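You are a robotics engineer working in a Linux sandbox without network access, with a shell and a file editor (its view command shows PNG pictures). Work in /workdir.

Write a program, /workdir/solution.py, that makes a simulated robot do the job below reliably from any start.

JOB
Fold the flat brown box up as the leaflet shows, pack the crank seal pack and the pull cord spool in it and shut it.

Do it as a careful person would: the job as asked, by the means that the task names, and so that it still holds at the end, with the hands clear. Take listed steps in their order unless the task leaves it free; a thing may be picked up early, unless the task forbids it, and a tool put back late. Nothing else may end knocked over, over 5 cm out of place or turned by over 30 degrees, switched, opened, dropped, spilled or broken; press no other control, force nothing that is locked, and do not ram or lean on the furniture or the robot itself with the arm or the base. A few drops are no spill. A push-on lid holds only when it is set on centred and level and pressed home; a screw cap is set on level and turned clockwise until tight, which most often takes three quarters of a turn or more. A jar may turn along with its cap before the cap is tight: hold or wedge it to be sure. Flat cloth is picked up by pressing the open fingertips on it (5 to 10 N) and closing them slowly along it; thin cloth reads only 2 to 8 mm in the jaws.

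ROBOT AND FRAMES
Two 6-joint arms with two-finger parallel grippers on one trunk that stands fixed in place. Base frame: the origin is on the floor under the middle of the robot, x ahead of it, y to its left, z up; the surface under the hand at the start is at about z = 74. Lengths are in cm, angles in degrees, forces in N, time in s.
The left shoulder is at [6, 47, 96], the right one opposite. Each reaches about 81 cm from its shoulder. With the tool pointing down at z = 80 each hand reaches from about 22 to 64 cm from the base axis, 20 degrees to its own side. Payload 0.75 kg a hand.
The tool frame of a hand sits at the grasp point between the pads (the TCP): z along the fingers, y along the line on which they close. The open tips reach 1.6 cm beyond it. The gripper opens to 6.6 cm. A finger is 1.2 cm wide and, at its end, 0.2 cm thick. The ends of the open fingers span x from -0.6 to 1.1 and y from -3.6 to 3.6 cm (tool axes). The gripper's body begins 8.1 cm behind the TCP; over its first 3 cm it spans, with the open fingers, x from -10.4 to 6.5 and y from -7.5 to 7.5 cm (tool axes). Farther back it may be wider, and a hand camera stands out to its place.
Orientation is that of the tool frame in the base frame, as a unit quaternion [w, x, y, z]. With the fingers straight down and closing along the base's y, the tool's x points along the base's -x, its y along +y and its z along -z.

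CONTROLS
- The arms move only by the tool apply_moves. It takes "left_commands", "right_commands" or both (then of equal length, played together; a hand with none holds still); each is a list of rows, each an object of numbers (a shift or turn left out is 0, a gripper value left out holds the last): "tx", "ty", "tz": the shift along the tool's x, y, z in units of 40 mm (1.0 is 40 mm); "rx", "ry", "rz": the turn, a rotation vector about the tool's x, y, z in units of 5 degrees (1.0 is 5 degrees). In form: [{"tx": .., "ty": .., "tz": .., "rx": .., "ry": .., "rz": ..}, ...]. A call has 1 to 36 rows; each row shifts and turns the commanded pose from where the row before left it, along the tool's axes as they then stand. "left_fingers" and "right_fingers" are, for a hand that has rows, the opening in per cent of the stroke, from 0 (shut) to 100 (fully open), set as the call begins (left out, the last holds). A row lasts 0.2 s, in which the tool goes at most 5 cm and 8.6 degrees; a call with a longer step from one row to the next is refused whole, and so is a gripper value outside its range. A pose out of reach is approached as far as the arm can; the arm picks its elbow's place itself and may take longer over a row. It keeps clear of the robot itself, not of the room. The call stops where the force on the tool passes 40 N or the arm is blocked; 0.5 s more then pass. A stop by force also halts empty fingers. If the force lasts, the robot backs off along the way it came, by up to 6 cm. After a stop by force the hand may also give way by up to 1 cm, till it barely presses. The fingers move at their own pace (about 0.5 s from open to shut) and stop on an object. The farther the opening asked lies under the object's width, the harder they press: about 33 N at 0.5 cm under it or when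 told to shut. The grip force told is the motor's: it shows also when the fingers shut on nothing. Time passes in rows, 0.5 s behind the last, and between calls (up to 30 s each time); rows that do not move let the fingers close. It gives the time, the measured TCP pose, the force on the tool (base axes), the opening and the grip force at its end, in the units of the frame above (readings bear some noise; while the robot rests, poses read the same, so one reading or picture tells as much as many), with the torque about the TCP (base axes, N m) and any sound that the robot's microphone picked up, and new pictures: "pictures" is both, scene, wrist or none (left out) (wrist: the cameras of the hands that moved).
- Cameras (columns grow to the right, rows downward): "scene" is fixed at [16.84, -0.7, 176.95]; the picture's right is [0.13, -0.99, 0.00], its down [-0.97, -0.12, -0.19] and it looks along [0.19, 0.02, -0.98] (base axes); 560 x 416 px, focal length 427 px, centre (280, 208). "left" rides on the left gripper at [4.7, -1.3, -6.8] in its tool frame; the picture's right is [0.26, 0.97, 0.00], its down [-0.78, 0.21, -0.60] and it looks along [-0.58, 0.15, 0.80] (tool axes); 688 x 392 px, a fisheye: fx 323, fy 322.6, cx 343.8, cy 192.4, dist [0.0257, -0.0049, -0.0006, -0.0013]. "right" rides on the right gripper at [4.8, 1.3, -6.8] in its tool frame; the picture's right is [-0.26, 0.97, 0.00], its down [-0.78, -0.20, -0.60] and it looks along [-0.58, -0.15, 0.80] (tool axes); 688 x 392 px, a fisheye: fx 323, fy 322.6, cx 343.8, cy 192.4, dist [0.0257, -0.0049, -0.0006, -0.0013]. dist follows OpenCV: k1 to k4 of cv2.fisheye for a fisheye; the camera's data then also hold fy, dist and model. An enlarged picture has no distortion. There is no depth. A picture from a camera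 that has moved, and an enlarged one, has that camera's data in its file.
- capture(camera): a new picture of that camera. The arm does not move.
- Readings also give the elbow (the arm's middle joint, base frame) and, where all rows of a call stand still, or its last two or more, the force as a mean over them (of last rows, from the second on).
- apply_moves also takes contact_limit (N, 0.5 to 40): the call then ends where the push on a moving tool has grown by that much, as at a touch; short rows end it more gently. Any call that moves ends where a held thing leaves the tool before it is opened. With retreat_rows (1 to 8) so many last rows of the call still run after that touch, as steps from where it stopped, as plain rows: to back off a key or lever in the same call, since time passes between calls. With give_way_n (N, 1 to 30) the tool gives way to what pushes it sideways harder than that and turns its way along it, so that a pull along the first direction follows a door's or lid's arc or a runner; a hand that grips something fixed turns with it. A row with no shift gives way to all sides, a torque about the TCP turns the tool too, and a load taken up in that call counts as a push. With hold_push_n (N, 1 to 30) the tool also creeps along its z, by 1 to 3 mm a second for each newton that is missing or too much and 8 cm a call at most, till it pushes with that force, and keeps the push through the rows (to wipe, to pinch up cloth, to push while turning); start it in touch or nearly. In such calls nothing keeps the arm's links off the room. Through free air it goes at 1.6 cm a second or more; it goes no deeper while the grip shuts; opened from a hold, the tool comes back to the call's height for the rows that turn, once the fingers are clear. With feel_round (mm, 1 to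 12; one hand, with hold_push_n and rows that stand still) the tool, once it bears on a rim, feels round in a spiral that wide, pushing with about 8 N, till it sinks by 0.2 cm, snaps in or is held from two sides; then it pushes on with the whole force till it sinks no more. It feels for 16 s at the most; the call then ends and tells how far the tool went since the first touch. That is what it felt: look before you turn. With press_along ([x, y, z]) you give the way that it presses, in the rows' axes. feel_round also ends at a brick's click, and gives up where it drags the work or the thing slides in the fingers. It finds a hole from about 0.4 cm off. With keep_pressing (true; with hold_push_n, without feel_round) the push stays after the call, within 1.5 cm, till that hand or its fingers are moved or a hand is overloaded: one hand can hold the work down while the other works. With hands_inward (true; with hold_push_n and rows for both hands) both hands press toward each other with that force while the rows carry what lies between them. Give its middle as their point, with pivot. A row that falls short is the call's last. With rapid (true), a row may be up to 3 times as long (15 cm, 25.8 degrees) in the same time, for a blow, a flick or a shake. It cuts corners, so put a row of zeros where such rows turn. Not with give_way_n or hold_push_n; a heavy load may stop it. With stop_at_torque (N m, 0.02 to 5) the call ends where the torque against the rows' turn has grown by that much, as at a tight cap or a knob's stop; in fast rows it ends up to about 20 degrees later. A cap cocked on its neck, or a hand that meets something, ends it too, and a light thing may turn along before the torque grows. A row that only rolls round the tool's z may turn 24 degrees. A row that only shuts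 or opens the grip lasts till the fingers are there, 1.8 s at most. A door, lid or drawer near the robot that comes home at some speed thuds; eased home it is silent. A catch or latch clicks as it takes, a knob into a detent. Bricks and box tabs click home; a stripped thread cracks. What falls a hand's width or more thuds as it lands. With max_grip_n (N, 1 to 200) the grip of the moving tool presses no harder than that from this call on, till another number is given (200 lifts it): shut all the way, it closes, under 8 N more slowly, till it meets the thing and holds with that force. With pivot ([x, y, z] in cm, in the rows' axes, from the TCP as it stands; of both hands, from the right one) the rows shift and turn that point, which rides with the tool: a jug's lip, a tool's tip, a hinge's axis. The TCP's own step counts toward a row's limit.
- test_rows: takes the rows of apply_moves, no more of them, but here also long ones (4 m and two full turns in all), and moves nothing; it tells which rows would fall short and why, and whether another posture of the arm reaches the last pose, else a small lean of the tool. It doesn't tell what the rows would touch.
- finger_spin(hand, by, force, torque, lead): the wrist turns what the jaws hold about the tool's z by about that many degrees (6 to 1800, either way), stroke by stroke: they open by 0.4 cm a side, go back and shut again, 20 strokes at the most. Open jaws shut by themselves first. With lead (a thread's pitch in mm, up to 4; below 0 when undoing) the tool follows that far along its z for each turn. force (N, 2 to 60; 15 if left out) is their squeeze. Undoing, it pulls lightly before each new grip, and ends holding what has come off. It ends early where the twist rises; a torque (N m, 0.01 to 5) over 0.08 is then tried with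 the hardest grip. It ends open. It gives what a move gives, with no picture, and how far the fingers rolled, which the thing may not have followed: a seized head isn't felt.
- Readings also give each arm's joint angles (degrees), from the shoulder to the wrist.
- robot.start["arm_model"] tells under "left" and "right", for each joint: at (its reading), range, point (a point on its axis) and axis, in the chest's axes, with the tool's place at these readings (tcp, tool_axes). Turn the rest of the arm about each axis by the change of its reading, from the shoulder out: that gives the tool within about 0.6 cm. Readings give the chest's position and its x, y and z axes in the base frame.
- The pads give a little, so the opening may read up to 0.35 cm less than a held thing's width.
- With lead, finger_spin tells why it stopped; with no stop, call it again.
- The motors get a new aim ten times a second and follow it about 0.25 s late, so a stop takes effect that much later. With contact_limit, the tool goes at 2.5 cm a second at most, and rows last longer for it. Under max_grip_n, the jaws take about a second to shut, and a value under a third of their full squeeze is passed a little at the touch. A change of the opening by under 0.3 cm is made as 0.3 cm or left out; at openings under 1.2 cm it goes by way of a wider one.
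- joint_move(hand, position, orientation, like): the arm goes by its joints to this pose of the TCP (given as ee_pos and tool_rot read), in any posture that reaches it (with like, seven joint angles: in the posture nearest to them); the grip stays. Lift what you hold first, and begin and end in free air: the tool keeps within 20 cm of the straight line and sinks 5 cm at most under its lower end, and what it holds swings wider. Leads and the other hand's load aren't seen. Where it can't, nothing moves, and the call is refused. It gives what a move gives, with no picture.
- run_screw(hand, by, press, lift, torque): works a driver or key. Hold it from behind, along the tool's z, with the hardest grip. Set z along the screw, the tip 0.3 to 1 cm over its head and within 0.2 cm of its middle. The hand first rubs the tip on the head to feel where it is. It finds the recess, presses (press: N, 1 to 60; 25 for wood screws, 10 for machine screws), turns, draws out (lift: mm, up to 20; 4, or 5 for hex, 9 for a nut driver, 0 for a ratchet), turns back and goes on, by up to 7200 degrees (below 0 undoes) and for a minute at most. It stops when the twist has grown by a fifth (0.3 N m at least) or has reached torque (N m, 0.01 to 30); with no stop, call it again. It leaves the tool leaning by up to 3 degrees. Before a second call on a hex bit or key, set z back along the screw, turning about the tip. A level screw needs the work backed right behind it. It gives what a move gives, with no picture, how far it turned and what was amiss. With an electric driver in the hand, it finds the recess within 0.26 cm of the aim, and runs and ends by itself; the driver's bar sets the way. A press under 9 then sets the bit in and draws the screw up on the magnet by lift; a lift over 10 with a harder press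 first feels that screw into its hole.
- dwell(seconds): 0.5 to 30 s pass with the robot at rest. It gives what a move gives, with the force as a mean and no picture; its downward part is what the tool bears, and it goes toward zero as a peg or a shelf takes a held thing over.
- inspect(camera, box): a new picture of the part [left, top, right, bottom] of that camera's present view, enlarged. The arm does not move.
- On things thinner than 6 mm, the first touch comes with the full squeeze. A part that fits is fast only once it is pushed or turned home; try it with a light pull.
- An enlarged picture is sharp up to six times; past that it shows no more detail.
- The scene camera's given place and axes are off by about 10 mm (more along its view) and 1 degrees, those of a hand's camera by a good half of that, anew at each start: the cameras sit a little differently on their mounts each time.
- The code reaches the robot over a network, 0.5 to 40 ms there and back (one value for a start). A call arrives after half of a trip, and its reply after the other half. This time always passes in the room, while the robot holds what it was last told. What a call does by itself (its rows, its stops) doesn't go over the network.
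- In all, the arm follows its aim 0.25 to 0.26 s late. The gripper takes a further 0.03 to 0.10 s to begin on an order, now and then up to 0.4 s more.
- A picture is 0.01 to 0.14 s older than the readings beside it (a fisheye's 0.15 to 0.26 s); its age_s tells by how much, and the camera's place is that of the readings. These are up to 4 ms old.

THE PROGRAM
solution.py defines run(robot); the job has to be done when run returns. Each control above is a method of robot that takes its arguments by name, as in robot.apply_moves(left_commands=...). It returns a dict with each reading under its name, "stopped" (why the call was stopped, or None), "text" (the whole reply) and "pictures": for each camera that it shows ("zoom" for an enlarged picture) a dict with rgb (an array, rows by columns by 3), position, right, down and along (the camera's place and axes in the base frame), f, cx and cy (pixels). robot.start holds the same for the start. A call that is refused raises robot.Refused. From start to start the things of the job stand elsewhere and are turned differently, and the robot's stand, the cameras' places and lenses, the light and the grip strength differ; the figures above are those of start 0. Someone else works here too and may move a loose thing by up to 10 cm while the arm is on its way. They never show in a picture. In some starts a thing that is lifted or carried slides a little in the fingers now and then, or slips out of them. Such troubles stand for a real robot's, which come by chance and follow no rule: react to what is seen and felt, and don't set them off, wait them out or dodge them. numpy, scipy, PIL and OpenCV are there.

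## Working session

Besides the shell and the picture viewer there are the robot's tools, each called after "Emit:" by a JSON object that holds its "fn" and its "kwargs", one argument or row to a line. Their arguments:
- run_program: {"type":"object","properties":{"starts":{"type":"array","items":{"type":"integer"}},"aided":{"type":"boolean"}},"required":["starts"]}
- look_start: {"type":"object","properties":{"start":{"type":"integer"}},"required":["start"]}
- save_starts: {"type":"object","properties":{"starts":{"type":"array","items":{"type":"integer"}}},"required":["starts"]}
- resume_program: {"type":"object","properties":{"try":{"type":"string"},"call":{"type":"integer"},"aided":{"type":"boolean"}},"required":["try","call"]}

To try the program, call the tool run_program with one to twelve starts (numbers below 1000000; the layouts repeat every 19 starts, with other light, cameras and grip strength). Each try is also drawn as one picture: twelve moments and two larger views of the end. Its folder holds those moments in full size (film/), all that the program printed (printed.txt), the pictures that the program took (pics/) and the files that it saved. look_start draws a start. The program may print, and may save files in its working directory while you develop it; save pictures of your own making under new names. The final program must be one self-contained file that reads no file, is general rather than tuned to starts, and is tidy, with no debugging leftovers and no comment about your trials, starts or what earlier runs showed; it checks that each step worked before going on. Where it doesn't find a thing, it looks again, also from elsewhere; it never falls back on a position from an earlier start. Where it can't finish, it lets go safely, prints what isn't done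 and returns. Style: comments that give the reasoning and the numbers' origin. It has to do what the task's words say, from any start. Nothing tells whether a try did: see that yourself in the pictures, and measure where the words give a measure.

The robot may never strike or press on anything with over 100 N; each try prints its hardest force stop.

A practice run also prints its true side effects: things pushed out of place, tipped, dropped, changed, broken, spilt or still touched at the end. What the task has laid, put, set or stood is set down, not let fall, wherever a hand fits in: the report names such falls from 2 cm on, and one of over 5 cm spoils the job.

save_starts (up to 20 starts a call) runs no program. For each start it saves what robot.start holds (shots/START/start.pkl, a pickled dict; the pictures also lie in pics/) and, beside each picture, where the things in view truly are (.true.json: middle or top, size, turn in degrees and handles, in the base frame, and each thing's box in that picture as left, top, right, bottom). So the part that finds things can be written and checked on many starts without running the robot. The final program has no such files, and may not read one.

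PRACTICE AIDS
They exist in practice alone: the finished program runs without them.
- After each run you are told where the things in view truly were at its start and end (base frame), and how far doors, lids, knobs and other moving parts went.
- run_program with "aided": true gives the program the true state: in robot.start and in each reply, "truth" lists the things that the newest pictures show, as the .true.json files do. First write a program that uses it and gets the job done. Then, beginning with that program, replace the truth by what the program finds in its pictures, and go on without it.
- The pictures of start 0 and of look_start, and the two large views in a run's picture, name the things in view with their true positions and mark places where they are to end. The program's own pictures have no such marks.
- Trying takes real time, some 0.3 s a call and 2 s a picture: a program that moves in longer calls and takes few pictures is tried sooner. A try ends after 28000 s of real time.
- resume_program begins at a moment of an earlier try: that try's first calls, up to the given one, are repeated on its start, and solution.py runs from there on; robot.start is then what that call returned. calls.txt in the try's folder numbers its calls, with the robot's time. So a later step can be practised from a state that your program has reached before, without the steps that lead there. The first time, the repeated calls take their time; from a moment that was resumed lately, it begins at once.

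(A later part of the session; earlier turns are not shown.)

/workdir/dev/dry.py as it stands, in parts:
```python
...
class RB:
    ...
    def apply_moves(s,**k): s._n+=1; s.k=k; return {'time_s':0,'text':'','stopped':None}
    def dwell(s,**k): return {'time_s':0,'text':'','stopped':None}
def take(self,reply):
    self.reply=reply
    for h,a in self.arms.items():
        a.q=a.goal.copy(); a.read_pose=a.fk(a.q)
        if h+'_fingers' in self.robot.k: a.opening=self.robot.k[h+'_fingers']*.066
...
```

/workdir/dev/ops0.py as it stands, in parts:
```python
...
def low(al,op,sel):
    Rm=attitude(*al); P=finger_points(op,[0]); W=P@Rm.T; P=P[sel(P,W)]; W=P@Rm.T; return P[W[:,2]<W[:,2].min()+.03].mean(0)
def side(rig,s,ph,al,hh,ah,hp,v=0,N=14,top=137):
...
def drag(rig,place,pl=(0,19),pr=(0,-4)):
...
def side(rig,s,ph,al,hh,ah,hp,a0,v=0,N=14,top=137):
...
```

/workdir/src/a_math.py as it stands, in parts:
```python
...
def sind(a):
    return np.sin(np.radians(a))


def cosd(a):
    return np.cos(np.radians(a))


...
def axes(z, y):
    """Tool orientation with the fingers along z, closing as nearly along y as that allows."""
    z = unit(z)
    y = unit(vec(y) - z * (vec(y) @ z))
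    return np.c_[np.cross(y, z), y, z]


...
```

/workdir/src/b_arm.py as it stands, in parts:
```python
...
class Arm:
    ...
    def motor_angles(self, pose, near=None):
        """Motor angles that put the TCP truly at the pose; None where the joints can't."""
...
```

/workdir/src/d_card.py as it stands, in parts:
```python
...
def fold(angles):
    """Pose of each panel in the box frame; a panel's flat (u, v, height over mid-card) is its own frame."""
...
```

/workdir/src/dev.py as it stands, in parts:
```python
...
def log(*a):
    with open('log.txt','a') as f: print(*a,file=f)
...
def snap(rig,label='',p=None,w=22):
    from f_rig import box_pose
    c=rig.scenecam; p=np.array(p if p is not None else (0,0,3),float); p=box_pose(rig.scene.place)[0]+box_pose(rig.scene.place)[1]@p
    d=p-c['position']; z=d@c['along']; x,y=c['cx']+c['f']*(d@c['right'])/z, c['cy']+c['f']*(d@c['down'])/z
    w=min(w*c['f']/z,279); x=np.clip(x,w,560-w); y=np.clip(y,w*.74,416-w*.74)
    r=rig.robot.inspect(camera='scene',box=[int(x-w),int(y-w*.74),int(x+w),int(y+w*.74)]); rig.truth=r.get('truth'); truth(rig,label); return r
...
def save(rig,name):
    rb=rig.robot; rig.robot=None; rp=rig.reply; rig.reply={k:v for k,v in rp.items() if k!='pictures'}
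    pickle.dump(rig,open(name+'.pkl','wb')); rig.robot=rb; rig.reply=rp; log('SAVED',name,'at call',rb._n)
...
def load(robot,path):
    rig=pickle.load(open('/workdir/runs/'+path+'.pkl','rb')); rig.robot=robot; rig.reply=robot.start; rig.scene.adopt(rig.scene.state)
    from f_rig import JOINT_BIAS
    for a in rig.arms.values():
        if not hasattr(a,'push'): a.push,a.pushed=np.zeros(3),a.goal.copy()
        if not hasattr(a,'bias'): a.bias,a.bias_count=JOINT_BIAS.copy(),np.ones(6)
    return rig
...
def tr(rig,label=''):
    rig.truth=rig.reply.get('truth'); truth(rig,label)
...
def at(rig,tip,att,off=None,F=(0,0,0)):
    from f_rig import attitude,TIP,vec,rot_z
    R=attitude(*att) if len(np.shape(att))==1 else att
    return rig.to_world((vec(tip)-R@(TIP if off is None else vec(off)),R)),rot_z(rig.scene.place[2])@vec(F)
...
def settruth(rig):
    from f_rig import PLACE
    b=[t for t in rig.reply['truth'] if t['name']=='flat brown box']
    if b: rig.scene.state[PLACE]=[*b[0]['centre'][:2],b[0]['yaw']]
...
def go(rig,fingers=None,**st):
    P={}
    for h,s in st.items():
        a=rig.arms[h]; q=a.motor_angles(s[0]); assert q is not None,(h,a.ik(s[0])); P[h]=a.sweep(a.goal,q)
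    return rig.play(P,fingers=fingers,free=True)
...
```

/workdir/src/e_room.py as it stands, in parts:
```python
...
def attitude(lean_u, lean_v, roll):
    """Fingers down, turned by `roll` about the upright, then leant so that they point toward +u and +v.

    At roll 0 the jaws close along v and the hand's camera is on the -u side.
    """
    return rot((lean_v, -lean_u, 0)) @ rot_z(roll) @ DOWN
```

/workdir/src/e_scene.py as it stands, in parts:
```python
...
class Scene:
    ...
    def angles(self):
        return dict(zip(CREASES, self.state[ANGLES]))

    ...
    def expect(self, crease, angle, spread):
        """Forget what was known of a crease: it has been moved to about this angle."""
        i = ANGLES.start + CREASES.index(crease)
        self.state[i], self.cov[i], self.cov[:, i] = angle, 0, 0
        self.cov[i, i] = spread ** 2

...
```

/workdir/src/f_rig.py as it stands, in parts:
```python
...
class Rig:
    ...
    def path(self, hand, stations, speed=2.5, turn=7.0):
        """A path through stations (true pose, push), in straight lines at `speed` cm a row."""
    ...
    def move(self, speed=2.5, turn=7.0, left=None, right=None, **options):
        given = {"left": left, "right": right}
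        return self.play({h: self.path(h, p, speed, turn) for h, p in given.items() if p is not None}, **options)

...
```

Emit:
{"fn": "resume_program", "kwargs": {
  "try": "007_start1",
  "call": 15,
  "aided": true
}}

```text
start 1: the program ran to its end; ended at 150 s after 46 calls; force stops 0; side effects: none; picture: runs/026_start1/film.png
truly, at the start (base frame, cm): flat brown box middle [32.0, 11.5, 74.1], turned 2.0 degrees; crank seal pack middle [30.2, -30.9, 74.9], turned -1.0 degrees; flat brown box inside top [32.0, 11.6, 74.3], turned 2.0 degrees; pull cord spool middle [34.4, -18.1, 75.0], turned -73.0 degrees; flat brown box front wall middle [32.4, 0.9, 74.1], turned to -0.0 degrees (shut 90.0, open 0.0); flat brown box wall top middle [32.4, -2.3, 74.1], turned to -0.0 degrees (shut 90.0, open 0.0); flat brown box left front ear middle [20.8, 0.9, 74.1], turned to -0.0 degrees (shut 90.0, open 0.0); flat brown box left side middle [20.5, 11.1, 74.1], turned to -0.0 degrees (shut 90.0, open 0.0); flat brown box inner wall middle [32.5, -5.5, 74.1], turned to -0.0 degrees (shut 90.0, open 0.0); flat brown box right front ear middle [43.9, 1.5, 74.1], turned to -0.0 degrees (shut 90.0, open 0.0); flat brown box right side middle [43.6, 11.8, 74.1], turned to -0.0 degrees (shut 90.0, open 0.0); flat brown box back wall middle [31.7, 22.0, 74.1], turned to -0.0 degrees (shut 90.0, open 0.0); flat brown box left back ear middle [20.2, 21.4, 74.1], turned to 0.0 degrees (shut 90.0, open 0.0); flat brown box right back ear middle [43.3, 22.1, 74.1], turned to 0.0 degrees (shut 90.0, open 0.0); flat brown box lid middle [31.4, 32.1, 74.1], turned to 0.0 degrees (shut 90.0, open 0.0); flat brown box left lid wing middle [21.0, 32.1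, 74.1], turned to 0.0 degrees (shut 90.0, open 0.0)
truly, at the end (base frame, cm): flat brown box middle [38.4, 7.8, 74.1], turned 9.0 degrees; crank seal pack middle [30.2, -30.9, 74.9], turned -1.0 degrees; flat brown box inside top [38.3, 7.9, 74.3], turned 9.0 degrees; pull cord spool middle [34.4, -18.1, 75.0], turned -73.0 degrees; flat brown box left side middle [29.2, 6.4, 77.0], turned to 77.6 degrees (shut 90.0, open 0.0); flat brown box right side middle [47.6, 9.1, 77.0], turned to 76.0 degrees (shut 90.0, open 0.0); flat brown box right back ear middle [46.1, 19.3, 76.9], turned to -1.2 degrees (shut 90.0, open 0.0); flat brown box left front ear middle [30.7, -3.8, 77.0], turned to -1.0 degrees (shut 90.0, open 0.0); flat brown box back wall middle [36.8, 18.2, 74.1], turned to 0.0 degrees (shut 90.0, open 0.0); flat brown box left back ear middle [27.6, 16.5, 77.0], turned to -1.0 degrees (shut 90.0, open 0.0); flat brown box right front ear middle [49.2, -1.0, 76.9], turned to -1.2 degrees (shut 90.0, open 0.0); flat brown box front wall middle [39.9, -2.7, 74.2], turned to 0.0 degrees (shut 90.0, open 0.0); flat brown box wall top middle [40.4, -5.9, 74.2], turned to 0.0 degrees (shut 90.0, open 0.0); flat brown box lid middle [35.3, 28.2, 74.1], turned to -0.0 degrees (shut 90.0, open 0.0); flat brown box inner wall middle [40.9, -9.1, 74.2], turned to 0.0 degrees (shut 90.0, open 0.0); flat brown box right lid wing middle [45.5, 30.0, 74.2], turned to 0.3 degrees (shut 90.0, open 0.0)
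truly, parts that move: flat brown box front wall turns from 90 (shut) to 0 (open) degrees: -0 at the start, -0 to 0.1 on the way, 0 at the end; flat brown box wall top turns from 90 (shut) to 0 (open) degrees: -0 at the start, -0 to -0 on the way, 0 at the end; flat brown box left front ear turns from 90 (shut) to 0 (open) degrees: -0 at the start, -4 to 0.1 on the way, -1 at the end; flat brown box left side turns from 90 (shut) to 0 (open) degrees: -0 at the start, -0 to 136.6 on the way, 77.6 at the end; flat brown box inner wall turns from 90 (shut) to 0 (open) degrees: -0 at the start, -0 to -0 on the way, 0 at the end; flat brown box right front ear turns from 90 (shut) to 0 (open) degrees: -0 at the start, -1.7 to -0 on the way, -1.2 at the end; flat brown box right side turns from 90 (shut) to 0 (open) degrees: -0 at the start, -0 to 135.2 on the way, 76 at the end; flat brown box back wall turns from 90 (shut) to 0 (open) degrees: -0 at the start, -0 to 0.1 on the way, 0 at the end
```

```bash
cd /workdir && d=$(ls -d runs/* | tail -1); grep -B1 "TRUTH\|SAVED" $d/log.txt | grep -v "^--"| cut -c1-130; cp $d/pics/$(ls $d/pics | tail -1) pics/z.png
```

```text
#7 t39.6 L[10.86  1.16  2.71] e[-0.31  0.33  0.08] F[18 -2 -2] o6.6
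TRUTH ('up', 20) ([31.8, 11.4, 74.1], 2.0, 0) {'+side': 19.3}
#8 t41.3 L[11.99  1.16  2.34] e[-0.17 -0.01  0.03] F[-8  4  2] o6.6
TRUTH off ([31.8, 11.4, 74.1], 2.0, 0) {'+side': 5.4}
#10 t48.6 L[9.52 1.16 4.27] e[-0.05  0.07  0.15] F[13 -3  0] o6.6
TRUTH ('up', 45) ([31.6, 11.4, 74.1], 3.0, 0) {'+side': 44.2}
#11 t50.6 L[11.99  1.16  2.34] e[-0.15 -0.05 -0.06] F[-8  4  1] o6.6
TRUTH off ([31.6, 11.4, 74.1], 3.0, 0) {'+side': 20.2}
#13 t58.4 L[7.41 1.16 4.46] e[-0.59 -0.09 -0.3 ] F[ 9 -6 -2] o6.6
TRUTH ('up', 70) ([31.6, 11.4, 74.1], 3.0, 0) {'+side': 71.5}
#14 t60.4 L[11.99  1.16  2.34] e[-0.11 -0.07  0.01] F[-7  4  1] o6.6
TRUTH off ([31.6, 11.4, 74.1], 3.0, 0) {'+side': 36.1}
#17 t71.0 L[2.32 1.16 4.1 ] e[-0.07 -0.    0.16] F[ 8 -5  0] o6.6
TRUTH top ([31.5, 11.4, 74.1], 3.0, 0) {'+side': 135.2, '+back ear': -1.7, '+front ear': -1.7}
#19 t77.3 R[-3.5 -2.   9. ] e[ 0.13 -0.12 -0.17] F[ 0 -1 -4] o0.0
TRUTH off ([31.4, 11.1, 74.2], 3.0, 0) {'+side': 77.0, '+back ear': -1.3, '+front ear': -1.3}
#25 t88.7 L[-0. 19.  9.] e[ 0.05 -0.02 -0.06] F[-2  0 -4] o0.0 R[-0. -4.  9.] e[ 0.08  0.25 -0.04] F[-1 -1 -4] o0.0
TRUTH dragged ([38.4, 6.9, 74.1], 9.0, 0) {'+front ear': -1.3, '+side': 76.0, '+back ear': -1.2}
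#31 t104.0 R[-10.83  -1.1    2.56] e[ 0.28 -0.22 -0.32] F[-13  -1  -5] o6.6
TRUTH ('up', 20) ([38.5, 7.1, 74.1], 9.0, 0) {'-side': 16.1, '+side': 76.0, '+back ear': -1.2, '+front ear': -1.3}
#32 t105.8 R[-11.96  -1.1    2.19] e[-0.08 -0.15 -0.07] F[ 5  7 -2] o6.6
TRUTH off ([38.5, 7.1, 74.1], 9.0, 0) {'-side': 1.7, '+side': 76.0, '+back ear': -1.2, '+front ear': -1.3}
#34 t112.4 R[-10.83  -1.1    2.39] e[ 0.36 -0.14 -0.08] F[-11   1  -5] o6.6
TRUTH ('up', 20) ([38.7, 7.4, 74.1], 8.0, 0) {'-side': 17.8, '+side': 76.0, '+back ear': -1.2, '+front ear': -1.2}
#35 t114.1 R[-11.96  -1.1    2.19] e[ 0.05 -0.17 -0.2 ] F[ 5  7 -4] o6.6
TRUTH off ([38.7, 7.4, 74.1], 8.0, 0) {'-side': 4.0, '+side': 76.0, '+back ear': -1.2, '+front ear': -1.2}
#37 t121.4 R[-9.49 -1.1   4.27] e[ 0.4  -0.18  0.29] F[-9 -2  0] o6.6
TRUTH ('up', 45) ([38.7, 7.4, 74.1], 8.0, 0) {'-side': 48.0, '+side': 76.0, '+back ear': -1.2, '+front ear': -1.2}
#38 t123.3 R[-11.96  -1.1    2.19] e[ 0.08 -0.13  0.  ] F[-1 -1  1] o6.6
TRUTH off ([38.7, 7.4, 74.1], 8.0, 0) {'-side': 21.3, '+side': 76.0, '+back ear': -1.2, '+front ear': -1.2}
#40 t131.4 R[-7.38 -1.1   4.31] e[ 0.32 -0.39 -0.31] F[-10  -7   2] o6.6
TRUTH ('up', 70) ([38.7, 7.5, 74.1], 8.0, 0) {'-side': 67.4, '+side': 76.0, '+back ear': -1.2, '+front ear': -1.2}
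#41 t133.4 R[-11.96  -1.1    2.19] e[ 0.05 -0.05 -0.01] F[ 4  8 -4] o6.6
TRUTH off ([38.7, 7.5, 74.1], 8.0, 0) {'-side': 33.6, '+side': 76.0, '+back ear': -1.2, '+front ear': -1.2}
#44 t144.1 R[-2.3  -1.1   3.95] e[ 0.06 -0.17 -0.19] F[-9 -7  4] o6.6
TRUTH top ([38.7, 7.5, 74.1], 9.0, 0) {'-side': 136.6, '+side': 76.0, '+back ear': -1.2, '-front ear': -4.0, '-back ear': -3.9, '+
#46 t150.4 L[3.5 2.  9. ] e[0.07 0.13 0.05] F[-1  0 -4] o0.0
TRUTH off ([38.4, 7.8, 74.1], 9.0, 0) {'-side': 77.6, '+side': 76.0, '+back ear': -1.2, '-front ear': -1.0, '-back ear': -1.0, '+f
TRUTH  ([38.4, 7.8, 74.1], 9.0, 0) {'-side': 77.6, '+side': 76.0, '+back ear': -1.2, '-front ear': -1.0, '-back ear': -1.0, '+fron
SAVED e at call 47
```

```bash
cd /workdir
cat >> dev/ops0.py <<'E'
def setang(rig):
    if hasattr(builtins,'DRY'): return
    for t in rig.reply['truth']:
        if 'now' in t:
            n=t['name'][15:]; s='+' if n.startswith('right') else '-' if n.startswith('left') else ''
            n=n.replace('right ','').replace('left ',''); n={'front wall':'front','wall top':'top','inner wall':'inner','back wall':'back','lid wing':'wing','lid flap':'flap'}.get(n,n)+s
            rig.scene.state[ANGLES.start+CREASES.index(n)]=t['now']
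def ear(rig,s,t,hand,flip,lean=22,op=2.3,end=4.0):
    sm='+' if s>0 else '-'; A=rig.scene.angles; a=A['side'+sm]; p,Rs=fold(A)['side'+sm]
    tilt=(90-a)*.5; Rm=attitude(-s*tilt,-t*lean,90*flip)
    def P(h,d,z=3.4): return at(rig,p+Rs@vec(s*(8.65+z),t*(7.32-d),h-op/2),Rm)   # h: B's pad inside the side, d: past the hinge
    go(rig,fingers={hand:op},**{hand:P(-2.2,-4,9)})
    rig.move(1.5,**{hand:[P(-2.2,-4)]},free=True)
    rig.move(.6,**{hand:[P(-.5,-4),P(1,-3.6),P(op-.35,-2.2),P(op-.35,end)]},wait=18); tr(rig,'in')
    rig.move(1,**{hand:[P(op-.35,-2.5),P(op-.35,-2.5,9)]}); tr(rig,'off')
def hold(rig,hand,p,att,f=15):
    H=lambda z,f=0: at(rig,(*p,z),att,F=(0,0,-f))
    go(rig,fingers={hand:0},**{hand:H(10)}); rig.move(2,**{hand:[H(1.5)]},free=True); rig.move(.5,**{hand:[H(.3),H(.3,f)]}); rig.H=(hand,p,att); settruth(rig)
def letgo(rig):
    hand,p,att=rig.H; rig.move(2,**{hand:[at(rig,(*p,.5),att),at(rig,(*p,10),att)]}); settruth(rig); setang(rig)
E
cat > solution.py <<'E'
import sys
sys.path.insert(0,'/workdir/dev')
from ops0 import *
def run(robot):
    rig=load(robot,'026_start1/e'); rig.scene.expect('side+',76,1); rig.scene.expect('side-',77.6,1)
    go(rig,left=at(rig,(0,19,10),(0,-15,0)))
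    go(rig,right=at(rig,(0,-6,10),(0,15,0)),fingers={'right':0})
    drag(rig,(34.5,4,2)); setang(rig)
    hold(rig,'left',(0,13),(0,-20,0))
    ear(rig,1,-1,'right',1); ear(rig,-1,-1,'right',1); letgo(rig)
    hold(rig,'right',(0,-13),(0,20,0))
    ear(rig,1,1,'left',-1); ear(rig,-1,1,'left',-1); letgo(rig)
    snap(rig); save(rig,'e')
E
python3 dev/dry.py | tail -12
```

```text
# 18 4 hands 19.8 plate -0.4 {'right': ([-12.7, -11.3, 2.7], [65, 22, 122, 20, 14, -39])}
# 19 38 hands 11.9 plate 0.3 {'right': ([-8.6, -3.3, 3.6], [64, 32, 100, 12, 26, -31])}
# 20 38 hands 11.9 plate 0.3 {'right': ([-8.6, -3.3, 3.6], [64, 32, 100, 12, 26, -31])}
# 31 7 hands 14.5 plate 0.1 {'left': ([-13.9, 11.3, 8.2], [-63, 4, 137, -13, 17, 33])}Traceback (most recent call last):
  File "/workdir/dev/dry.py", line 27, in <module>
    runpy.run_path('/workdir/solution.py')['run'](RB())
    ~~~~~~~~~~~~~~~~~~~~~~~~~~~~~~~~~~~~~~~~~~~~~^^^^^^
  File "/workdir/solution.py", line 12, in run
    ear(rig,1,1,'left',-1); ear(rig,-1,1,'left',-1); letgo(rig)
                            ~~~^^^^^^^^^^^^^^^^^^^^
  File "/workdir/dev/ops0.py", line 66, in ear
    rig.move(1.5,**{hand:[P(-2.2,-4)]},free=True)
    ~~~~~~~~^^^^^^^^^^^^^^^^^^^^^^^^^^^^^^^^^^^^^
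  File "/workdir/src/f_rig.py", line 57, in move
    return self.play({h: self.path(h, p, speed, turn) for h, p in given.items() if p is not None}, **options)
                         ~~~~~~~~~^^^^^^^^^^^^^^^^^^^
  File "/workdir/src/f_rig.py", line 50, in path
    leg = arm.straight(q, pose, speed, turn)
  File "/workdir/src/b_arm.py", line 167, in straight
    raise Trouble(f"the {self.name} hand cannot reach {np.round(pose[0], 1)}")
a_math.Trouble: the left hand cannot reach [21.3 15.1 78.4]
```

```bash
cd /workdir && sed -i 's/tilt=(90-a)\*.5;/tilt=(90-a)*.4*(s>0);/; s/lean=22,op/lean=16,op/; s/P(-2.2,-4/P(-1.9,-4/g' dev/ops0.py && sed -i 's/34.5,4,2/35.3,3.5,2/' solution.py && python3 dev/dry.py | tail -12
```

```text
# 32 4 hands 17.3 plate 0.5 {'left': ([-12.4, 11.3, 2.8], [-58, 18, 129, -25, 21, 49])}
dry ok
```

Emit:
{"fn": "resume_program", "kwargs": {
  "try": "026_start1",
  "call": 61,
  "aided": true
}}

```text
start 1: the program ran to its end; ended at 244 s after 37 calls; force stops 0; side effects: none; picture: runs/027_start1/film.png
truly, at the start (base frame, cm): flat brown box middle [32.0, 11.5, 74.1], turned 2.0 degrees; crank seal pack middle [30.2, -30.9, 74.9], turned -1.0 degrees; flat brown box inside top [32.0, 11.6, 74.3], turned 2.0 degrees; pull cord spool middle [34.4, -18.1, 75.0], turned -73.0 degrees; flat brown box front wall middle [32.4, 0.9, 74.1], turned to -0.0 degrees (shut 90.0, open 0.0); flat brown box wall top middle [32.4, -2.3, 74.1], turned to -0.0 degrees (shut 90.0, open 0.0); flat brown box left front ear middle [20.8, 0.9, 74.1], turned to -0.0 degrees (shut 90.0, open 0.0); flat brown box left side middle [20.5, 11.1, 74.1], turned to -0.0 degrees (shut 90.0, open 0.0); flat brown box inner wall middle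 [32.5, -5.5, 74.1], turned to -0.0 degrees (shut 90.0, open 0.0); flat brown box right front ear middle [43.9, 1.5, 74.1], turned to -0.0 degrees (shut 90.0, open 0.0); flat brown box right side middle [43.6, 11.8, 74.1], turned to -0.0 degrees (shut 90.0, open 0.0); flat brown box back wall middle [31.7, 22.0, 74.1], turned to -0.0 degrees (shut 90.0, open 0.0); flat brown box left back ear middle [20.2, 21.4, 74.1], turned to 0.0 degrees (shut 90.0, open 0.0); flat brown box right back ear middle [43.3, 22.1, 74.1], turned to 0.0 degrees (shut 90.0, open 0.0); flat brown box lid middle [31.4, 32.1, 74.1], turned to 0.0 degrees (shut 90.0, open 0.0); flat brown box left lid wing middle [21.0, 32.1, 74.1], turned to 0.0 degrees (shut 90.0, open 0.0)
truly, at the end (base frame, cm): flat brown box middle [35.9, 3.7, 74.2], turned 3.0 degrees; crank seal pack middle [30.2, -30.9, 74.9], turned -1.0 degrees; flat brown box inside top [35.9, 3.9, 74.3], turned 3.0 degrees; pull cord spool middle [34.3, -18.9, 75.0], turned -68.0 degrees; flat brown box left back ear middle [26.2, 13.5, 77.0], turned to 0.9 degrees (shut 90.0, open 0.0); flat brown box wall top middle [36.6, -10.1, 74.2], turned to 0.8 degrees (shut 90.0, open 0.0); flat brown box front wall middle [36.5, -6.8, 74.2], turned to -0.1 degrees (shut 90.0, open 0.0); flat brown box inner wall middle [36.8, -13.2, 74.2], turned to 0.3 degrees (shut 90.0, open 0.0); flat brown box left side middle [26.7, 3.3, 77.0], turned to 77.8 degrees (shut 90.0, open 0.0); flat brown box right front ear middle [45.7, -6.0, 77.0], turned to 1.0 degrees (shut 90.0, open 0.0); flat brown box left front ear middle [27.2, -7.0, 77.0], turned to 0.9 degrees (shut 90.0, open 0.0); flat brown box back wall middle [35.4, 14.3, 74.2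], turned to -0.0 degrees (shut 90.0, open 0.0); flat brown box left lid wing middle [24.4, 24.1, 74.2], turned to 0.4 degrees (shut 90.0, open 0.0); flat brown box lid middle [34.8, 24.3, 74.1], turned to 0.0 degrees (shut 90.0, open 0.0); flat brown box right side middle [45.2, 4.2, 77.0], turned to 77.0 degrees (shut 90.0, open 0.0); flat brown box right back ear middle [44.6, 14.5, 77.0], turned to 1.0 degrees (shut 90.0, open 0.0)
truly, parts that move: flat brown box front wall turns from 90 (shut) to 0 (open) degrees: -0 at the start, -0.1 to 0.1 on the way, -0.1 at the end; flat brown box wall top turns from 90 (shut) to 0 (open) degrees: -0 at the start, -0 to 0.8 on the way, 0.8 at the end; flat brown box left front ear turns from 90 (shut) to 0 (open) degrees: -0 at the start, -4 to 1.8 on the way, 0.9 at the end; flat brown box left side turns from 90 (shut) to 0 (open) degrees: -0 at the start, -0 to 136.6 on the way, 77.8 at the end; flat brown box inner wall turns from 90 (shut) to 0 (open) degrees: -0 at the start, -0 to 0.3 on the way, 0.3 at the end; flat brown box right front ear turns from 90 (shut) to 0 (open) degrees: -0 at the start, -1.7 to 1.4 on the way, 1 at the end; flat brown box right side turns from 90 (shut) to 0 (open) degrees: -0 at the start, -0 to 135.2 on the way, 77 at the end; flat brown box back wall turns from 90 (shut) to 0 (open) degrees: -0 at the start, -0.2 to 0.1 on the way, -0 at the end
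```

```bash
cd /workdir && cat > dev/last.sh <<'E'
d=$(ls -d /workdir/runs/* | tail -1); grep -B${1:-1} "TRUTH\|SAVED\|LOOK" $d/log.txt | grep -v "^--" | sed "s/'//g; s/front /f/g; s/back /b/g; s/, 74.[12]//" | cut -c1-${2:-200}; cp $d/pics/$(ls $d/pics | tail -1) /workdir/pics/z.png
E
sh dev/last.sh
```

```text
#9 t163.4 L[-0. 19.  9.] e[-0.04  0.14  0.05] F[-1 -1 -5] o0.0 R[-0. -4.  9.] e[-0.09  0.13 -0.11] F[ 1  0 -4] o0.0
TRUTH dragged ([36.2, 4.0], 4.0, 0) {-side: 77.2, -fear: -1.0, +side: 75.8, +fear: -1.2, -bear: -1.0}
#16 t181.5 R[ 8.71 -3.32  3.64] e[ 0.4  -0.15  0.14] F[ -9 -10   2] o2.3
TRUTH in ([36.2, 4.0], 4.0, 0) {+side: 108.0, +fear: 1.4, +bear: -1.2, -bear: -1.0, -side: 77.1}
#17 t184.7 R[10.08 -9.82  9.07] e[-0.12  0.02 -0.01] F[-1 -1 -4] o2.3
TRUTH off ([36.1, 3.9], 3.0, 0) {+fear: 1.1, -bear: -0.9, +bear: -1.2, +side: 77.0}
#21 t196.7 R[-8.62 -3.32  3.64] e[-0.2  -0.06 -0.1 ] F[-3 -5  2] o2.3
TRUTH in ([36.1, 3.9], 3.0, 0) {-side: 112.7, -fear: 1.4, -bear: -0.9, +bear: -1.1, +side: 77.0}
#22 t199.8 R[-9.86 -9.82  9.1 ] e[-0.01  0.01 -0.14] F[ 0  0 -4] o2.3
TRUTH off ([36.1, 3.9], 3.0, 0) {-fear: 1.0, -bear: -0.9, +bear: -1.1, -side: 77.8}
#30 t222.8 L[8.63 3.32 3.64] e[0.27 0.17 0.03] F[-5  5  1] o2.3
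TRUTH in ([36.0, 3.9], 4.0, 0) {wall top: 0.6, +side: 109.0, +bear: 1.4, +fear: 1.1, -fear: 0.9, -side: 77.8, -bear: -0.9}
#31 t225.9 L[9.89 9.82 9.1 ] e[-0.01  0.06 -0.12] F[ 0  1 -4] o2.3
TRUTH off ([35.9, 3.9], 4.0, 0) {wall top: 0.8, +bear: 1.0, +fear: 1.1, -fear: 0.9, +side: 77.0, -side: 77.7, -bear: -0.9}
#35 t237.8 L[-8.59  3.32  3.64] e[-0.08  0.07 -0.15] F[-3  5  2] o2.3
TRUTH in ([35.9, 3.9], 4.0, 0) {wall top: 0.8, -side: 116.9, -bear: 1.4, -fear: 0.9, +fear: 1.0, +side: 77.0, +bear: 1.0}
#36 t241.0 L[-9.77  9.82  9.11] e[ 0.06  0.04 -0.11] F[ 0  1 -4] o2.3
TRUTH off ([36.0, 3.9], 3.0, 0) {wall top: 0.8, -bear: 0.9, +fear: 1.0, -fear: 0.9, -side: 77.8, +side: 77.0, +bear: 1.0}
#37 t243.7 R[ -0. -13.  10.] e[ 0.04 -0.07 -0.02] F[ 0  0 -4] o0.0
TRUTH  ([35.9, 3.7], 3.0, 0) {-bear: 0.9, wall top: 0.8, -side: 77.8, +fear: 1.0, -fear: 0.9, +side: 77.0, +bear: 1.0}
SAVED e at call 38
```

View /workdir/pics/z.png

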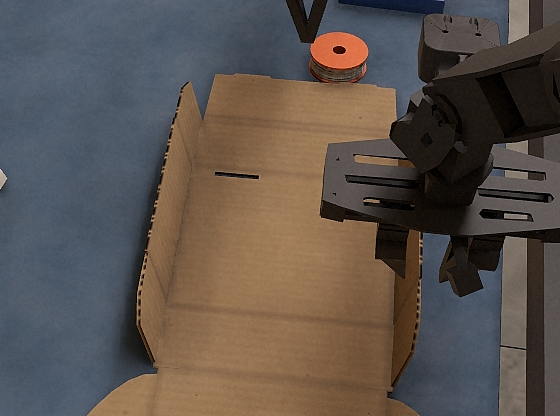

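```bash
cd /workdir
cat >> dev/ops0.py <<'E'
def grip_pose(rig,A,panel,point,z,y,**ch):
    p,Rp=fold({**A,**ch})[panel]; return at(rig,p+Rp@vec(point),Rp@axes(z,y))
def ear(rig,s,t,hand,top=156):
    sm='+' if s>0 else '-'; A=rig.scene.angles; a=A['side'+sm]; nm=('front ear' if t<0 else 'back ear')+sm; e0=A[nm]; arm=rig.arms[hand]
    best=None
    for flip in (1,-1):
        P=lambda e,a,u=12.4,flip=flip: grip_pose(rig,A,nm,(s*u,t*11.2,0),(-s,0,0),(0,0,flip),**{nm:e,'side'+sm:a})
        q=[arm.motor_angles(P(e,86)[0]) for e in np.linspace(e0,top,8)]
        if any(x is None for x in q) or np.abs(np.diff(q,axis=0)).max()>60: continue
        c=np.abs(np.array(q)[:,5]).max()
        if best is None or c<best[0]: best=(c,P)
    P=best[1]; a1=max(a,84)
    go(rig,fingers={hand:2.6},**{hand:P(e0,a1,17.5)})
    rig.move(1.5,**{hand:[P(e0,(a+a1)/2,15),P(e0,a)]},free=True)
    rig.move(1,**{hand:[P(e0,a)]},fingers={hand:0},wait=2)
    rig.move(.6,**{hand:[P(e,min(86,a+e/3)) for e in np.linspace(e0,top,12)[1:]]},wait=18); tr(rig,'in')
    rig.move(.6,**{hand:[P(e,84) for e in np.linspace(top,92,6)[1:]]})
    rig.move(1,**{hand:[P(92,84)]},fingers={hand:2.4},wait=1)
    rig.move(1.5,**{hand:[P(92,84,17.5)]}); tr(rig,'off')
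E
cat > solution.py <<'E'
import sys
sys.path.insert(0,'/workdir/dev')
from ops0 import *
def run(robot):
    rig=load(robot,'027_start1/e'); rig.scene.expect('side+',77,1); rig.scene.expect('side-',77.6,1)
    go(rig,left=at(rig,(0,19,12),(0,-15,0)))
    drag(rig,(33,3.5,0)); setang(rig)
    hold(rig,'left',(0,15),(0,-25,0))
    ear(rig,1,-1,'right'); ear(rig,-1,-1,'right'); letgo(rig)
    hold(rig,'right',(0,-15),(0,25,0))
    ear(rig,1,1,'left'); ear(rig,-1,1,'left'); letgo(rig)
    snap(rig); save(rig,'e')
E
python3 dev/dry.py | tail -12
```

```text
Traceback (most recent call last):
  File "/workdir/dev/dry.py", line 27, in <module>
    runpy.run_path('/workdir/solution.py')['run'](RB())
    ~~~~~~~~~~~~~~~~~~~~~~~~~~~~~~~~~~~~~~~~~~~~~^^^^^^
  File "/workdir/solution.py", line 9, in run
    ear(rig,1,-1,'right'); ear(rig,-1,-1,'right'); letgo(rig)
                           ~~~^^^^^^^^^^^^^^^^^^^
  File "/workdir/dev/ops0.py", line 87, in ear
    rig.move(1.5,**{hand:[P(e0,(a+a1)/2,15),P(e0,a)]},free=True)
    ~~~~~~~~^^^^^^^^^^^^^^^^^^^^^^^^^^^^^^^^^^^^^^^^^^^^^^^^^^^^
  File "/workdir/src/f_rig.py", line 57, in move
    return self.play({h: self.path(h, p, speed, turn) for h, p in given.items() if p is not None}, **options)
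                         ~~~~~~~~~^^^^^^^^^^^^^^^^^^^
  File "/workdir/src/f_rig.py", line 50, in path
    leg = arm.straight(q, pose, speed, turn)
  File "/workdir/src/b_arm.py", line 167, in straight
    raise Trouble(f"the {self.name} hand cannot reach {np.round(pose[0], 1)}")
a_math.Trouble: the right hand cannot reach [23.3 -8.1 79.4]
```

```bash
cd /workdir && sed -i 's/raise Trouble(f"the {self.name} hand cannot reach {np.round(pose\[0\], 1)}")/raise Trouble(f"the {self.name} hand cannot reach {np.round(pose[0], 1)} {self.ik(pose)}")/' src/b_arm.py && python3 dev/dry.py -v 2>&1| grep -v "^  " | tail -12
```

```text
# 10 9 hands 13.4 plate 9.0 {'left': ([-0.0, 15.0, 0.3], [-34, 26, 125, -59, 24, 16])}
# 11 13 hands 13.8 plate 9.0 {'right': ([9.5, -11.2, 9.0], [45, 48, 56, 7, 81, -41])}
# 12 4 hands 15.7 plate 9.0 {'right': ([9.4, -11.2, 3.8], [43, 57, 50, 11, 84, -43])}
# 13 3 hands 15.7 plate 9.0 {'right': ([9.4, -11.2, 3.8], [43, 57, 50, 11, 84, -43])}
# 14 51 hands 11.3 plate 9.0 {'right': ([7.3, -3.8, 4.0], [51, 61, 40, 6, 82, 121])}
# 15 51 hands 11.3 plate 9.0 {'right': ([7.3, -3.8, 4.0], [51, 61, 40, 6, 82, 121])}
# 16 10 hands 11.4 plate 9.0 {'right': ([5.2, -7.2, 4.3], [50, 51, 58, 7, 75, 55])}
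# 17 2 hands 12.7 plate 9.0 {'right': ([5.2, -7.2, 4.3], [50, 51, 58, 7, 75, 55])}
# 18 4 hands 13.0 plate 9.0 {'right': ([5.7, -7.2, 9.4], [50, 49, 54, 7, 82, 56])}
# 19 13 hands 13.8 plate 3.2 {'right': ([-9.5, -11.2, 9.0], [68, 22, 103, -5, 54, 165])}
Traceback (most recent call last):
a_math.Trouble: the right hand cannot reach [23.3 -8.1 79.4] [ 71.54  28.05 105.82 -17.23  43.46 172.91]
```

```bash
cd /workdir && sed -i 's/P=best\[1\]; a1=max(a,84)/P=best[1]; a1=a=max(a,84)/' dev/ops0.py && python3 dev/dry.py 2>&1| grep -v "^  " | tail -12
```

```text
dry ok
```

Emit:
{"fn": "resume_program", "kwargs": {
  "try": "027_start1",
  "call": 98,
  "aided": true
}}

```text
start 1: the program ran to its end; ended at 360 s after 48 calls; force stops 0; side effects: none; picture: runs/028_start1/film.png
truly, at the start (base frame, cm): flat brown box middle [32.0, 11.5, 74.1], turned 2.0 degrees; crank seal pack middle [30.2, -30.9, 74.9], turned -1.0 degrees; flat brown box inside top [32.0, 11.6, 74.3], turned 2.0 degrees; pull cord spool middle [34.4, -18.1, 75.0], turned -73.0 degrees; flat brown box front wall middle [32.4, 0.9, 74.1], turned to -0.0 degrees (shut 90.0, open 0.0); flat brown box wall top middle [32.4, -2.3, 74.1], turned to -0.0 degrees (shut 90.0, open 0.0); flat brown box left front ear middle [20.8, 0.9, 74.1], turned to -0.0 degrees (shut 90.0, open 0.0); flat brown box left side middle [20.5, 11.1, 74.1], turned to -0.0 degrees (shut 90.0, open 0.0); flat brown box inner wall middle [32.5, -5.5, 74.1], turned to -0.0 degrees (shut 90.0, open 0.0); flat brown box right front ear middle [43.9, 1.5, 74.1], turned to -0.0 degrees (shut 90.0, open 0.0); flat brown box right side middle [43.6, 11.8, 74.1], turned to -0.0 degrees (shut 90.0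, open 0.0); flat brown box back wall middle [31.7, 22.0, 74.1], turned to -0.0 degrees (shut 90.0, open 0.0); flat brown box left back ear middle [20.2, 21.4, 74.1], turned to 0.0 degrees (shut 90.0, open 0.0); flat brown box right back ear middle [43.3, 22.1, 74.1], turned to 0.0 degrees (shut 90.0, open 0.0); flat brown box lid middle [31.4, 32.1, 74.1], turned to 0.0 degrees (shut 90.0, open 0.0); flat brown box left lid wing middle [21.0, 32.1, 74.1], turned to 0.0 degrees (shut 90.0, open 0.0)
truly, at the end (base frame, cm): flat brown box middle [33.3, 3.2, 74.2], turned 0.0 degrees; crank seal pack middle [30.2, -30.9, 74.9], turned -1.0 degrees; flat brown box inside top [33.3, 3.3, 74.3], turned 0.0 degrees; pull cord spool middle [34.3, -19.2, 75.0], turned -67.0 degrees; flat brown box left back ear middle [26.9, 10.5, 77.6], turned to 89.1 degrees (shut 90.0, open 0.0); flat brown box inner wall middle [33.4, -13.8, 74.2], turned to 0.1 degrees (shut 90.0, open 0.0); flat brown box wall top middle [33.4, -10.6, 74.2], turned to -0.1 degrees (shut 90.0, open 0.0); flat brown box left side middle [24.1, 3.1, 77.0], turned to 78.3 degrees (shut 90.0, open 0.0); flat brown box front wall middle [33.4, -7.4, 74.2], turned to 0.0 degrees (shut 90.0, open 0.0); flat brown box back wall middle [33.3, 13.7, 74.1], turned to 0.0 degrees (shut 90.0, open 0.0); flat brown box right front ear middle [39.8, -4.2, 77.6], turned to 88.7 degrees (shut 90.0, open 0.0); flat brown box left front ear middle [27.0, -4.2, 77.6], turned to 89.3 degrees (shut 90.0, open 0.0); flat brown box right back ear middle [39.7, 10.6, 77.6], turned to 89.2 degrees (shut 90.0, open 0.0); flat brown box lid middle [33.2, 23.8, 74.1], turned to -0.0 degrees (shut 90.0, open 0.0); flat brown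 box left lid wing middle [22.8, 24.1, 74.2], turned to 0.4 degrees (shut 90.0, open 0.0); flat brown box right side middle [42.6, 3.2, 77.0], turned to 77.5 degrees (shut 90.0, open 0.0)
truly, parts that move: flat brown box front wall turns from 90 (shut) to 0 (open) degrees: -0 at the start, -0.1 to 0.4 on the way, 0 at the end; flat brown box wall top turns from 90 (shut) to 0 (open) degrees: -0 at the start, -0.5 to 0.8 on the way, -0.1 at the end; flat brown box left front ear turns from 90 (shut) to 0 (open) degrees: -0 at the start, -1 to 155.5 on the way, 89.3 at the end; flat brown box left side turns from 90 (shut) to 0 (open) degrees: -0 at the start, -0 to 116.9 on the way, 78.3 at the end; flat brown box inner wall turns from 90 (shut) to 0 (open) degrees: -0 at the start, -0 to 0.6 on the way, 0.1 at the end; flat brown box right front ear turns from 90 (shut) to 0 (open) degrees: -0 at the start, -1.2 to 154.3 on the way, 88.7 at the end; flat brown box right side turns from 90 (shut) to 0 (open) degrees: -0 at the start, -0 to 109.1 on the way, 77.5 at the end; flat brown box back wall turns from 90 (shut) to 0 (open) degrees: -0 at the start, -3.1 to 0.1 on the way, 0 at the end
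```

```bash
cd /workdir && sh dev/last.sh
```

```text
#8 t254.6 L[-0. 19.  9.] e[-0.19  0.03 -0.21] F[-2  1 -5] o0.0 R[-0. -4.  9.] e[ 0.02 -0.14 -0.19] F[ 0  0 -3] o0.0
TRUTH dragged ([33.6, 3.4], 1.0, 0) {-side: 77.5, -fear: 0.9, +side: 76.7, +fear: 1.0, wall top: 0.8, -bear: 0.9}
#16 t277.1 R[ 7.34 -3.78  4.  ] e[-0.01  0.11  0.03] F[-9 -9  1] o0.2
TRUTH in ([33.5, 3.4, 74.3], 1.0, 0) {+fear: 154.3, +side: 85.1, lid: 1.1, bwall: -0.8, +bear: 1.0, -bear: 0.9, wall top: 0.7}
#19 t282.1 R[ 5.72 -7.18  9.36] e[-0.11  0.13 -0.03] F[-1 -1 -4] o2.4
TRUTH off ([33.5, 3.4], 1.0, 0) {+fear: 88.8, -bear: 0.9, +bear: 1.0, +side: 77.3, wall top: 0.7}
#24 t299.1 R[-7.34 -3.78  4.  ] e[0.09 0.32 0.07] F[ 0 -2 -1] o0.2
TRUTH in ([33.5, 3.4, 74.3], 1.0, 0) {-fear: 155.5, -side: 84.8, lid: 2.6, bwall: -3.1, -bear: 0.9, +bear: 1.0, wall top: 0.7, +fear: 88.8}
#27 t304.1 R[-5.72 -7.18  9.36] e[-0.12 -0.06 -0.27] F[-1  0 -4] o2.4
TRUTH off ([33.5, 3.4], 1.0, 0) {lid: 1.0, bwall: -1.3, -fear: 89.4, -bear: 0.9, +bear: 1.0, -side: 78.1, wall top: 0.7, +fear: 88.8}
#36 t329.5 L[7.34 3.78 4.  ] e[-0.22 -0.33  0.06] F[-5  1  2] o0.2
TRUTH in ([33.4, 3.4], 1.0, 0) {inner wall: 0.6, +bear: 155.0, +side: 86.8, +fear: 88.7, -fear: 89.3, bwall: -0.7, -side: 78.0, -bear: 0.9}
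#39 t334.5 L[5.72 7.18 9.36] e[-0.04  0.13  0.03] F[-1  1 -4] o2.4
TRUTH off ([33.5, 3.4], 1.0, 0) {inner wall: 0.6, +bear: 89.3, +fear: 88.7, -fear: 89.3, +side: 77.6, -bear: 0.9, -side: 78.0}
#44 t351.6 L[-7.34  3.78  4.  ] e[0.1  0.05 0.07] F[-3  9  6] o0.2
TRUTH in ([33.5, 3.3], 0.0, 0) {inner wall: 0.6, -bear: 155.0, -side: 86.7, -fear: 89.3, +fear: 88.7, +bear: 89.2, +side: 77.5}
#47 t356.7 L[-5.72  7.19  9.35] e[0.15 0.11 0.01] F[ 0  1 -4] o2.4
TRUTH off ([33.5, 3.3], 0.0, 0) {inner wall: 0.6, -bear: 89.1, +fear: 88.7, -fear: 89.3, -side: 78.4, +bear: 89.2, +side: 77.5}
#48 t359.5 R[ -0. -15.  10.] e[-0.02 -0.14 -0.12] F[-1  0 -4] o0.0
TRUTH  ([33.3, 3.2], 0.0, 0) {-bear: 89.1, -side: 78.3, +fear: 88.7, -fear: 89.3, +bear: 89.2, +side: 77.5}
SAVED e at call 49
```

View /workdir/pics/z.png

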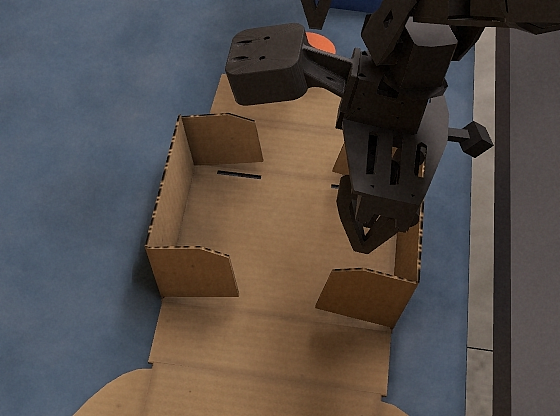

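```bash
cd /workdir
cat >> dev/ops0.py <<'E'
def thing(rig,name):
    for t in rig.reply.get('truth',[]):
        if t['name']==name: return t
def carry(rig,a,b,roll,roll2=None,lean=8):
    W=lambda p,z,r: ((vec(p[0],p[1],74+z)-attitude(0,lean,r)@TIP,attitude(0,lean,r)),np.zeros(3))
    go(rig,right=W(a,9,roll),fingers={'right':6.6}); rig.move(1.5,right=[W(a,3,roll)],free=True); rig.move(.8,right=[W(a,.4,roll)])
    rig.move(1,right=[W(a,.4,roll)],fingers={'right':0},wait=2); log('GRIP',rig.arms['right'].opening)
    r2=roll if roll2 is None else roll2; z=b[2] if len(b)>2 else 0
    rig.move(2,right=[W(a,9.5,roll),W(b,9.5,r2),W(b,2+z,r2)]); rig.move(.5,right=[W(b,.35+z,r2)])
    rig.move(1,right=[W(b,.35+z,r2)],fingers={'right':6.6},wait=2); rig.move(2,right=[W(b,11,r2)])
def front_up(rig,lean=40,N=10):
    al=(0,lean,0); o=low(al,6.6,lambda P,W:(W[:,1]<W[:,1].mean())&(np.abs(P[:,1])<3.4)); r=12.12
    P=lambda v,z,F=(0,0,0): at(rig,(0,v,z),al,o,F=F)
    def arc(a,N=0,T=0,r=r,dz=0): return P(-7.65-r*cosd(a)+dz*sind(lean-5),r*sind(a)-dz*cosd(lean-5),vec(0,cosd(a),-sind(a))*N+vec(0,sind(a),cosd(a))*T)
    go(rig,right=P(-21,9),fingers={'right':6.6}); rig.move(2,right=[P(-21,1.5)],free=True)
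    rig.move(.5,right=[P(-20.7,-.1,(0,0,-4)),P(-19.8,-.1,(0,3,-4))])
    rig.move(.4,right=[arc(0,N,-2),arc(0,N),arc(7,N,2.5),arc(14,N,2.5),arc(20,N*.8,2.5)],wait=6); tr(rig,'lift')
    rig.move(.8,right=[arc(12,0,0,12.8),P(-21,.4)]); tr(rig,'off'); setang(rig); settruth(rig); a0=max(rig.scene.angles['front'],8)
    dz=min(2,r*sind(a0)*1.1)
    rig.move(.9,right=[arc(a0,0,0,dz=dz)]+[arc(a,2,2.5,dz=dz) for a in np.arange(a0+8,50,8)]+[arc(a,0,3,dz=dz,r=11.6) for a in (58,68,78)]+[P(-7.6,9.5,(0,3,0))],wait=18); tr(rig,'up')
    rig.move(1.5,right=[arc(a,0,0,dz=dz,r=11.6) for a in (78,60,45)]+[P(-19,6)]); tr(rig,'off'); setang(rig); settruth(rig)
def roll(rig):
    def I(psi,r): 
        t=min(psi,90); return vec(-7.65+.68*sind(t),5.97+.68*cosd(t))+r*vec(sind(psi),cosd(psi))+.15*vec(-cosd(psi),sind(psi))
    def P(p,tilt,op,F=(0,0,0)): return at(rig,(0,*p),(0,tilt,0),(.41,op/2,1.6),F=F)
    T=lambda psi,f: f*vec(0,cosd(psi),-sind(psi))
    a0=rig.scene.angles['front']; W=lambda a,r=10.3: vec(-7.65-r*cosd(a)-.5,r*sind(a))
    rig.move(1.5,right=[P(W(a0-8,14)+(-1,0),35,6.6),P(W(a0-8),35,6.6)])
    rig.move(.7,right=[P(W(a),35,6.6) for a in np.linspace(a0,88,5)]+[P(I(p,4.3),35-p/18,6.6,T(p,6)) for p in (15,30,45,60,75,90)],wait=4); tr(rig,90)
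    snap(rig,p=(0,-5,4),w=12)
    for psi,r,tilt in ((110,4.3,20),(128,4.3,8),(146,3.6,0),(162,3.1,-4),(180,3,-6)):
        i=I(psi,r); op=(i[0]+8.1)/cosd(tilt)
        rig.move(.5,right=[P(i,tilt,op,T(psi,3))],fingers={'right':op if psi<180 else 0},wait=3); tr(rig,psi)
    rig.take(rig.robot.dwell(seconds=3)); tr(rig,'held'); snap(rig,p=(0,-5,4),w=12)
    rig.move(.5,right=[P(i+(1,0),0,3)],fingers={'right':3},wait=2); tr(rig,'open')
    rig.move(1.5,right=[P(i+(1,7),0,3)]); tr(rig,'off')
E
cat > solution.py <<'E'
import sys
sys.path.insert(0,'/workdir/dev')
from ops0 import *
def run(robot):
    rig=load(robot,'028_start1/e')
    go(rig,left=at(rig,(0,15,14),(0,-25,0)))
    carry(rig,(34.3,-19.2),(46,-30),-90)
    hold(rig,'left',(0,3),(0,-35,0),20)
    front_up(rig); save(rig,'up')
    if hasattr(builtins,'DRY'): rig.scene.expect('front',52,1)
    roll(rig); letgo(rig)
    snap(rig); save(rig,'e')
E
sed -i 's/def dwell(s,\*\*k)/k={}\n    def dwell(s,**k)/' dev/dry.py; python3 dev/dry.py 2>&1| grep -v "^  " | tail -12
```

```text
GRIP 0.0
# 25 5 hands 1.3 plate 9.3 {'right': ([-0.0, -6.5, 3.1], [57, 44, 74, 2, 62, 61])}
# 26 5 hands 1.0 plate 9.3 {'right': ([-0.0, -7.0, 3.1], [57, 46, 71, 0, 67, 63])}
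# 27 4 hands 1.1 plate 9.3 {'right': ([-0.0, -7.5, 3.0], [57, 47, 70, -1, 69, 63])}
dry ok
```

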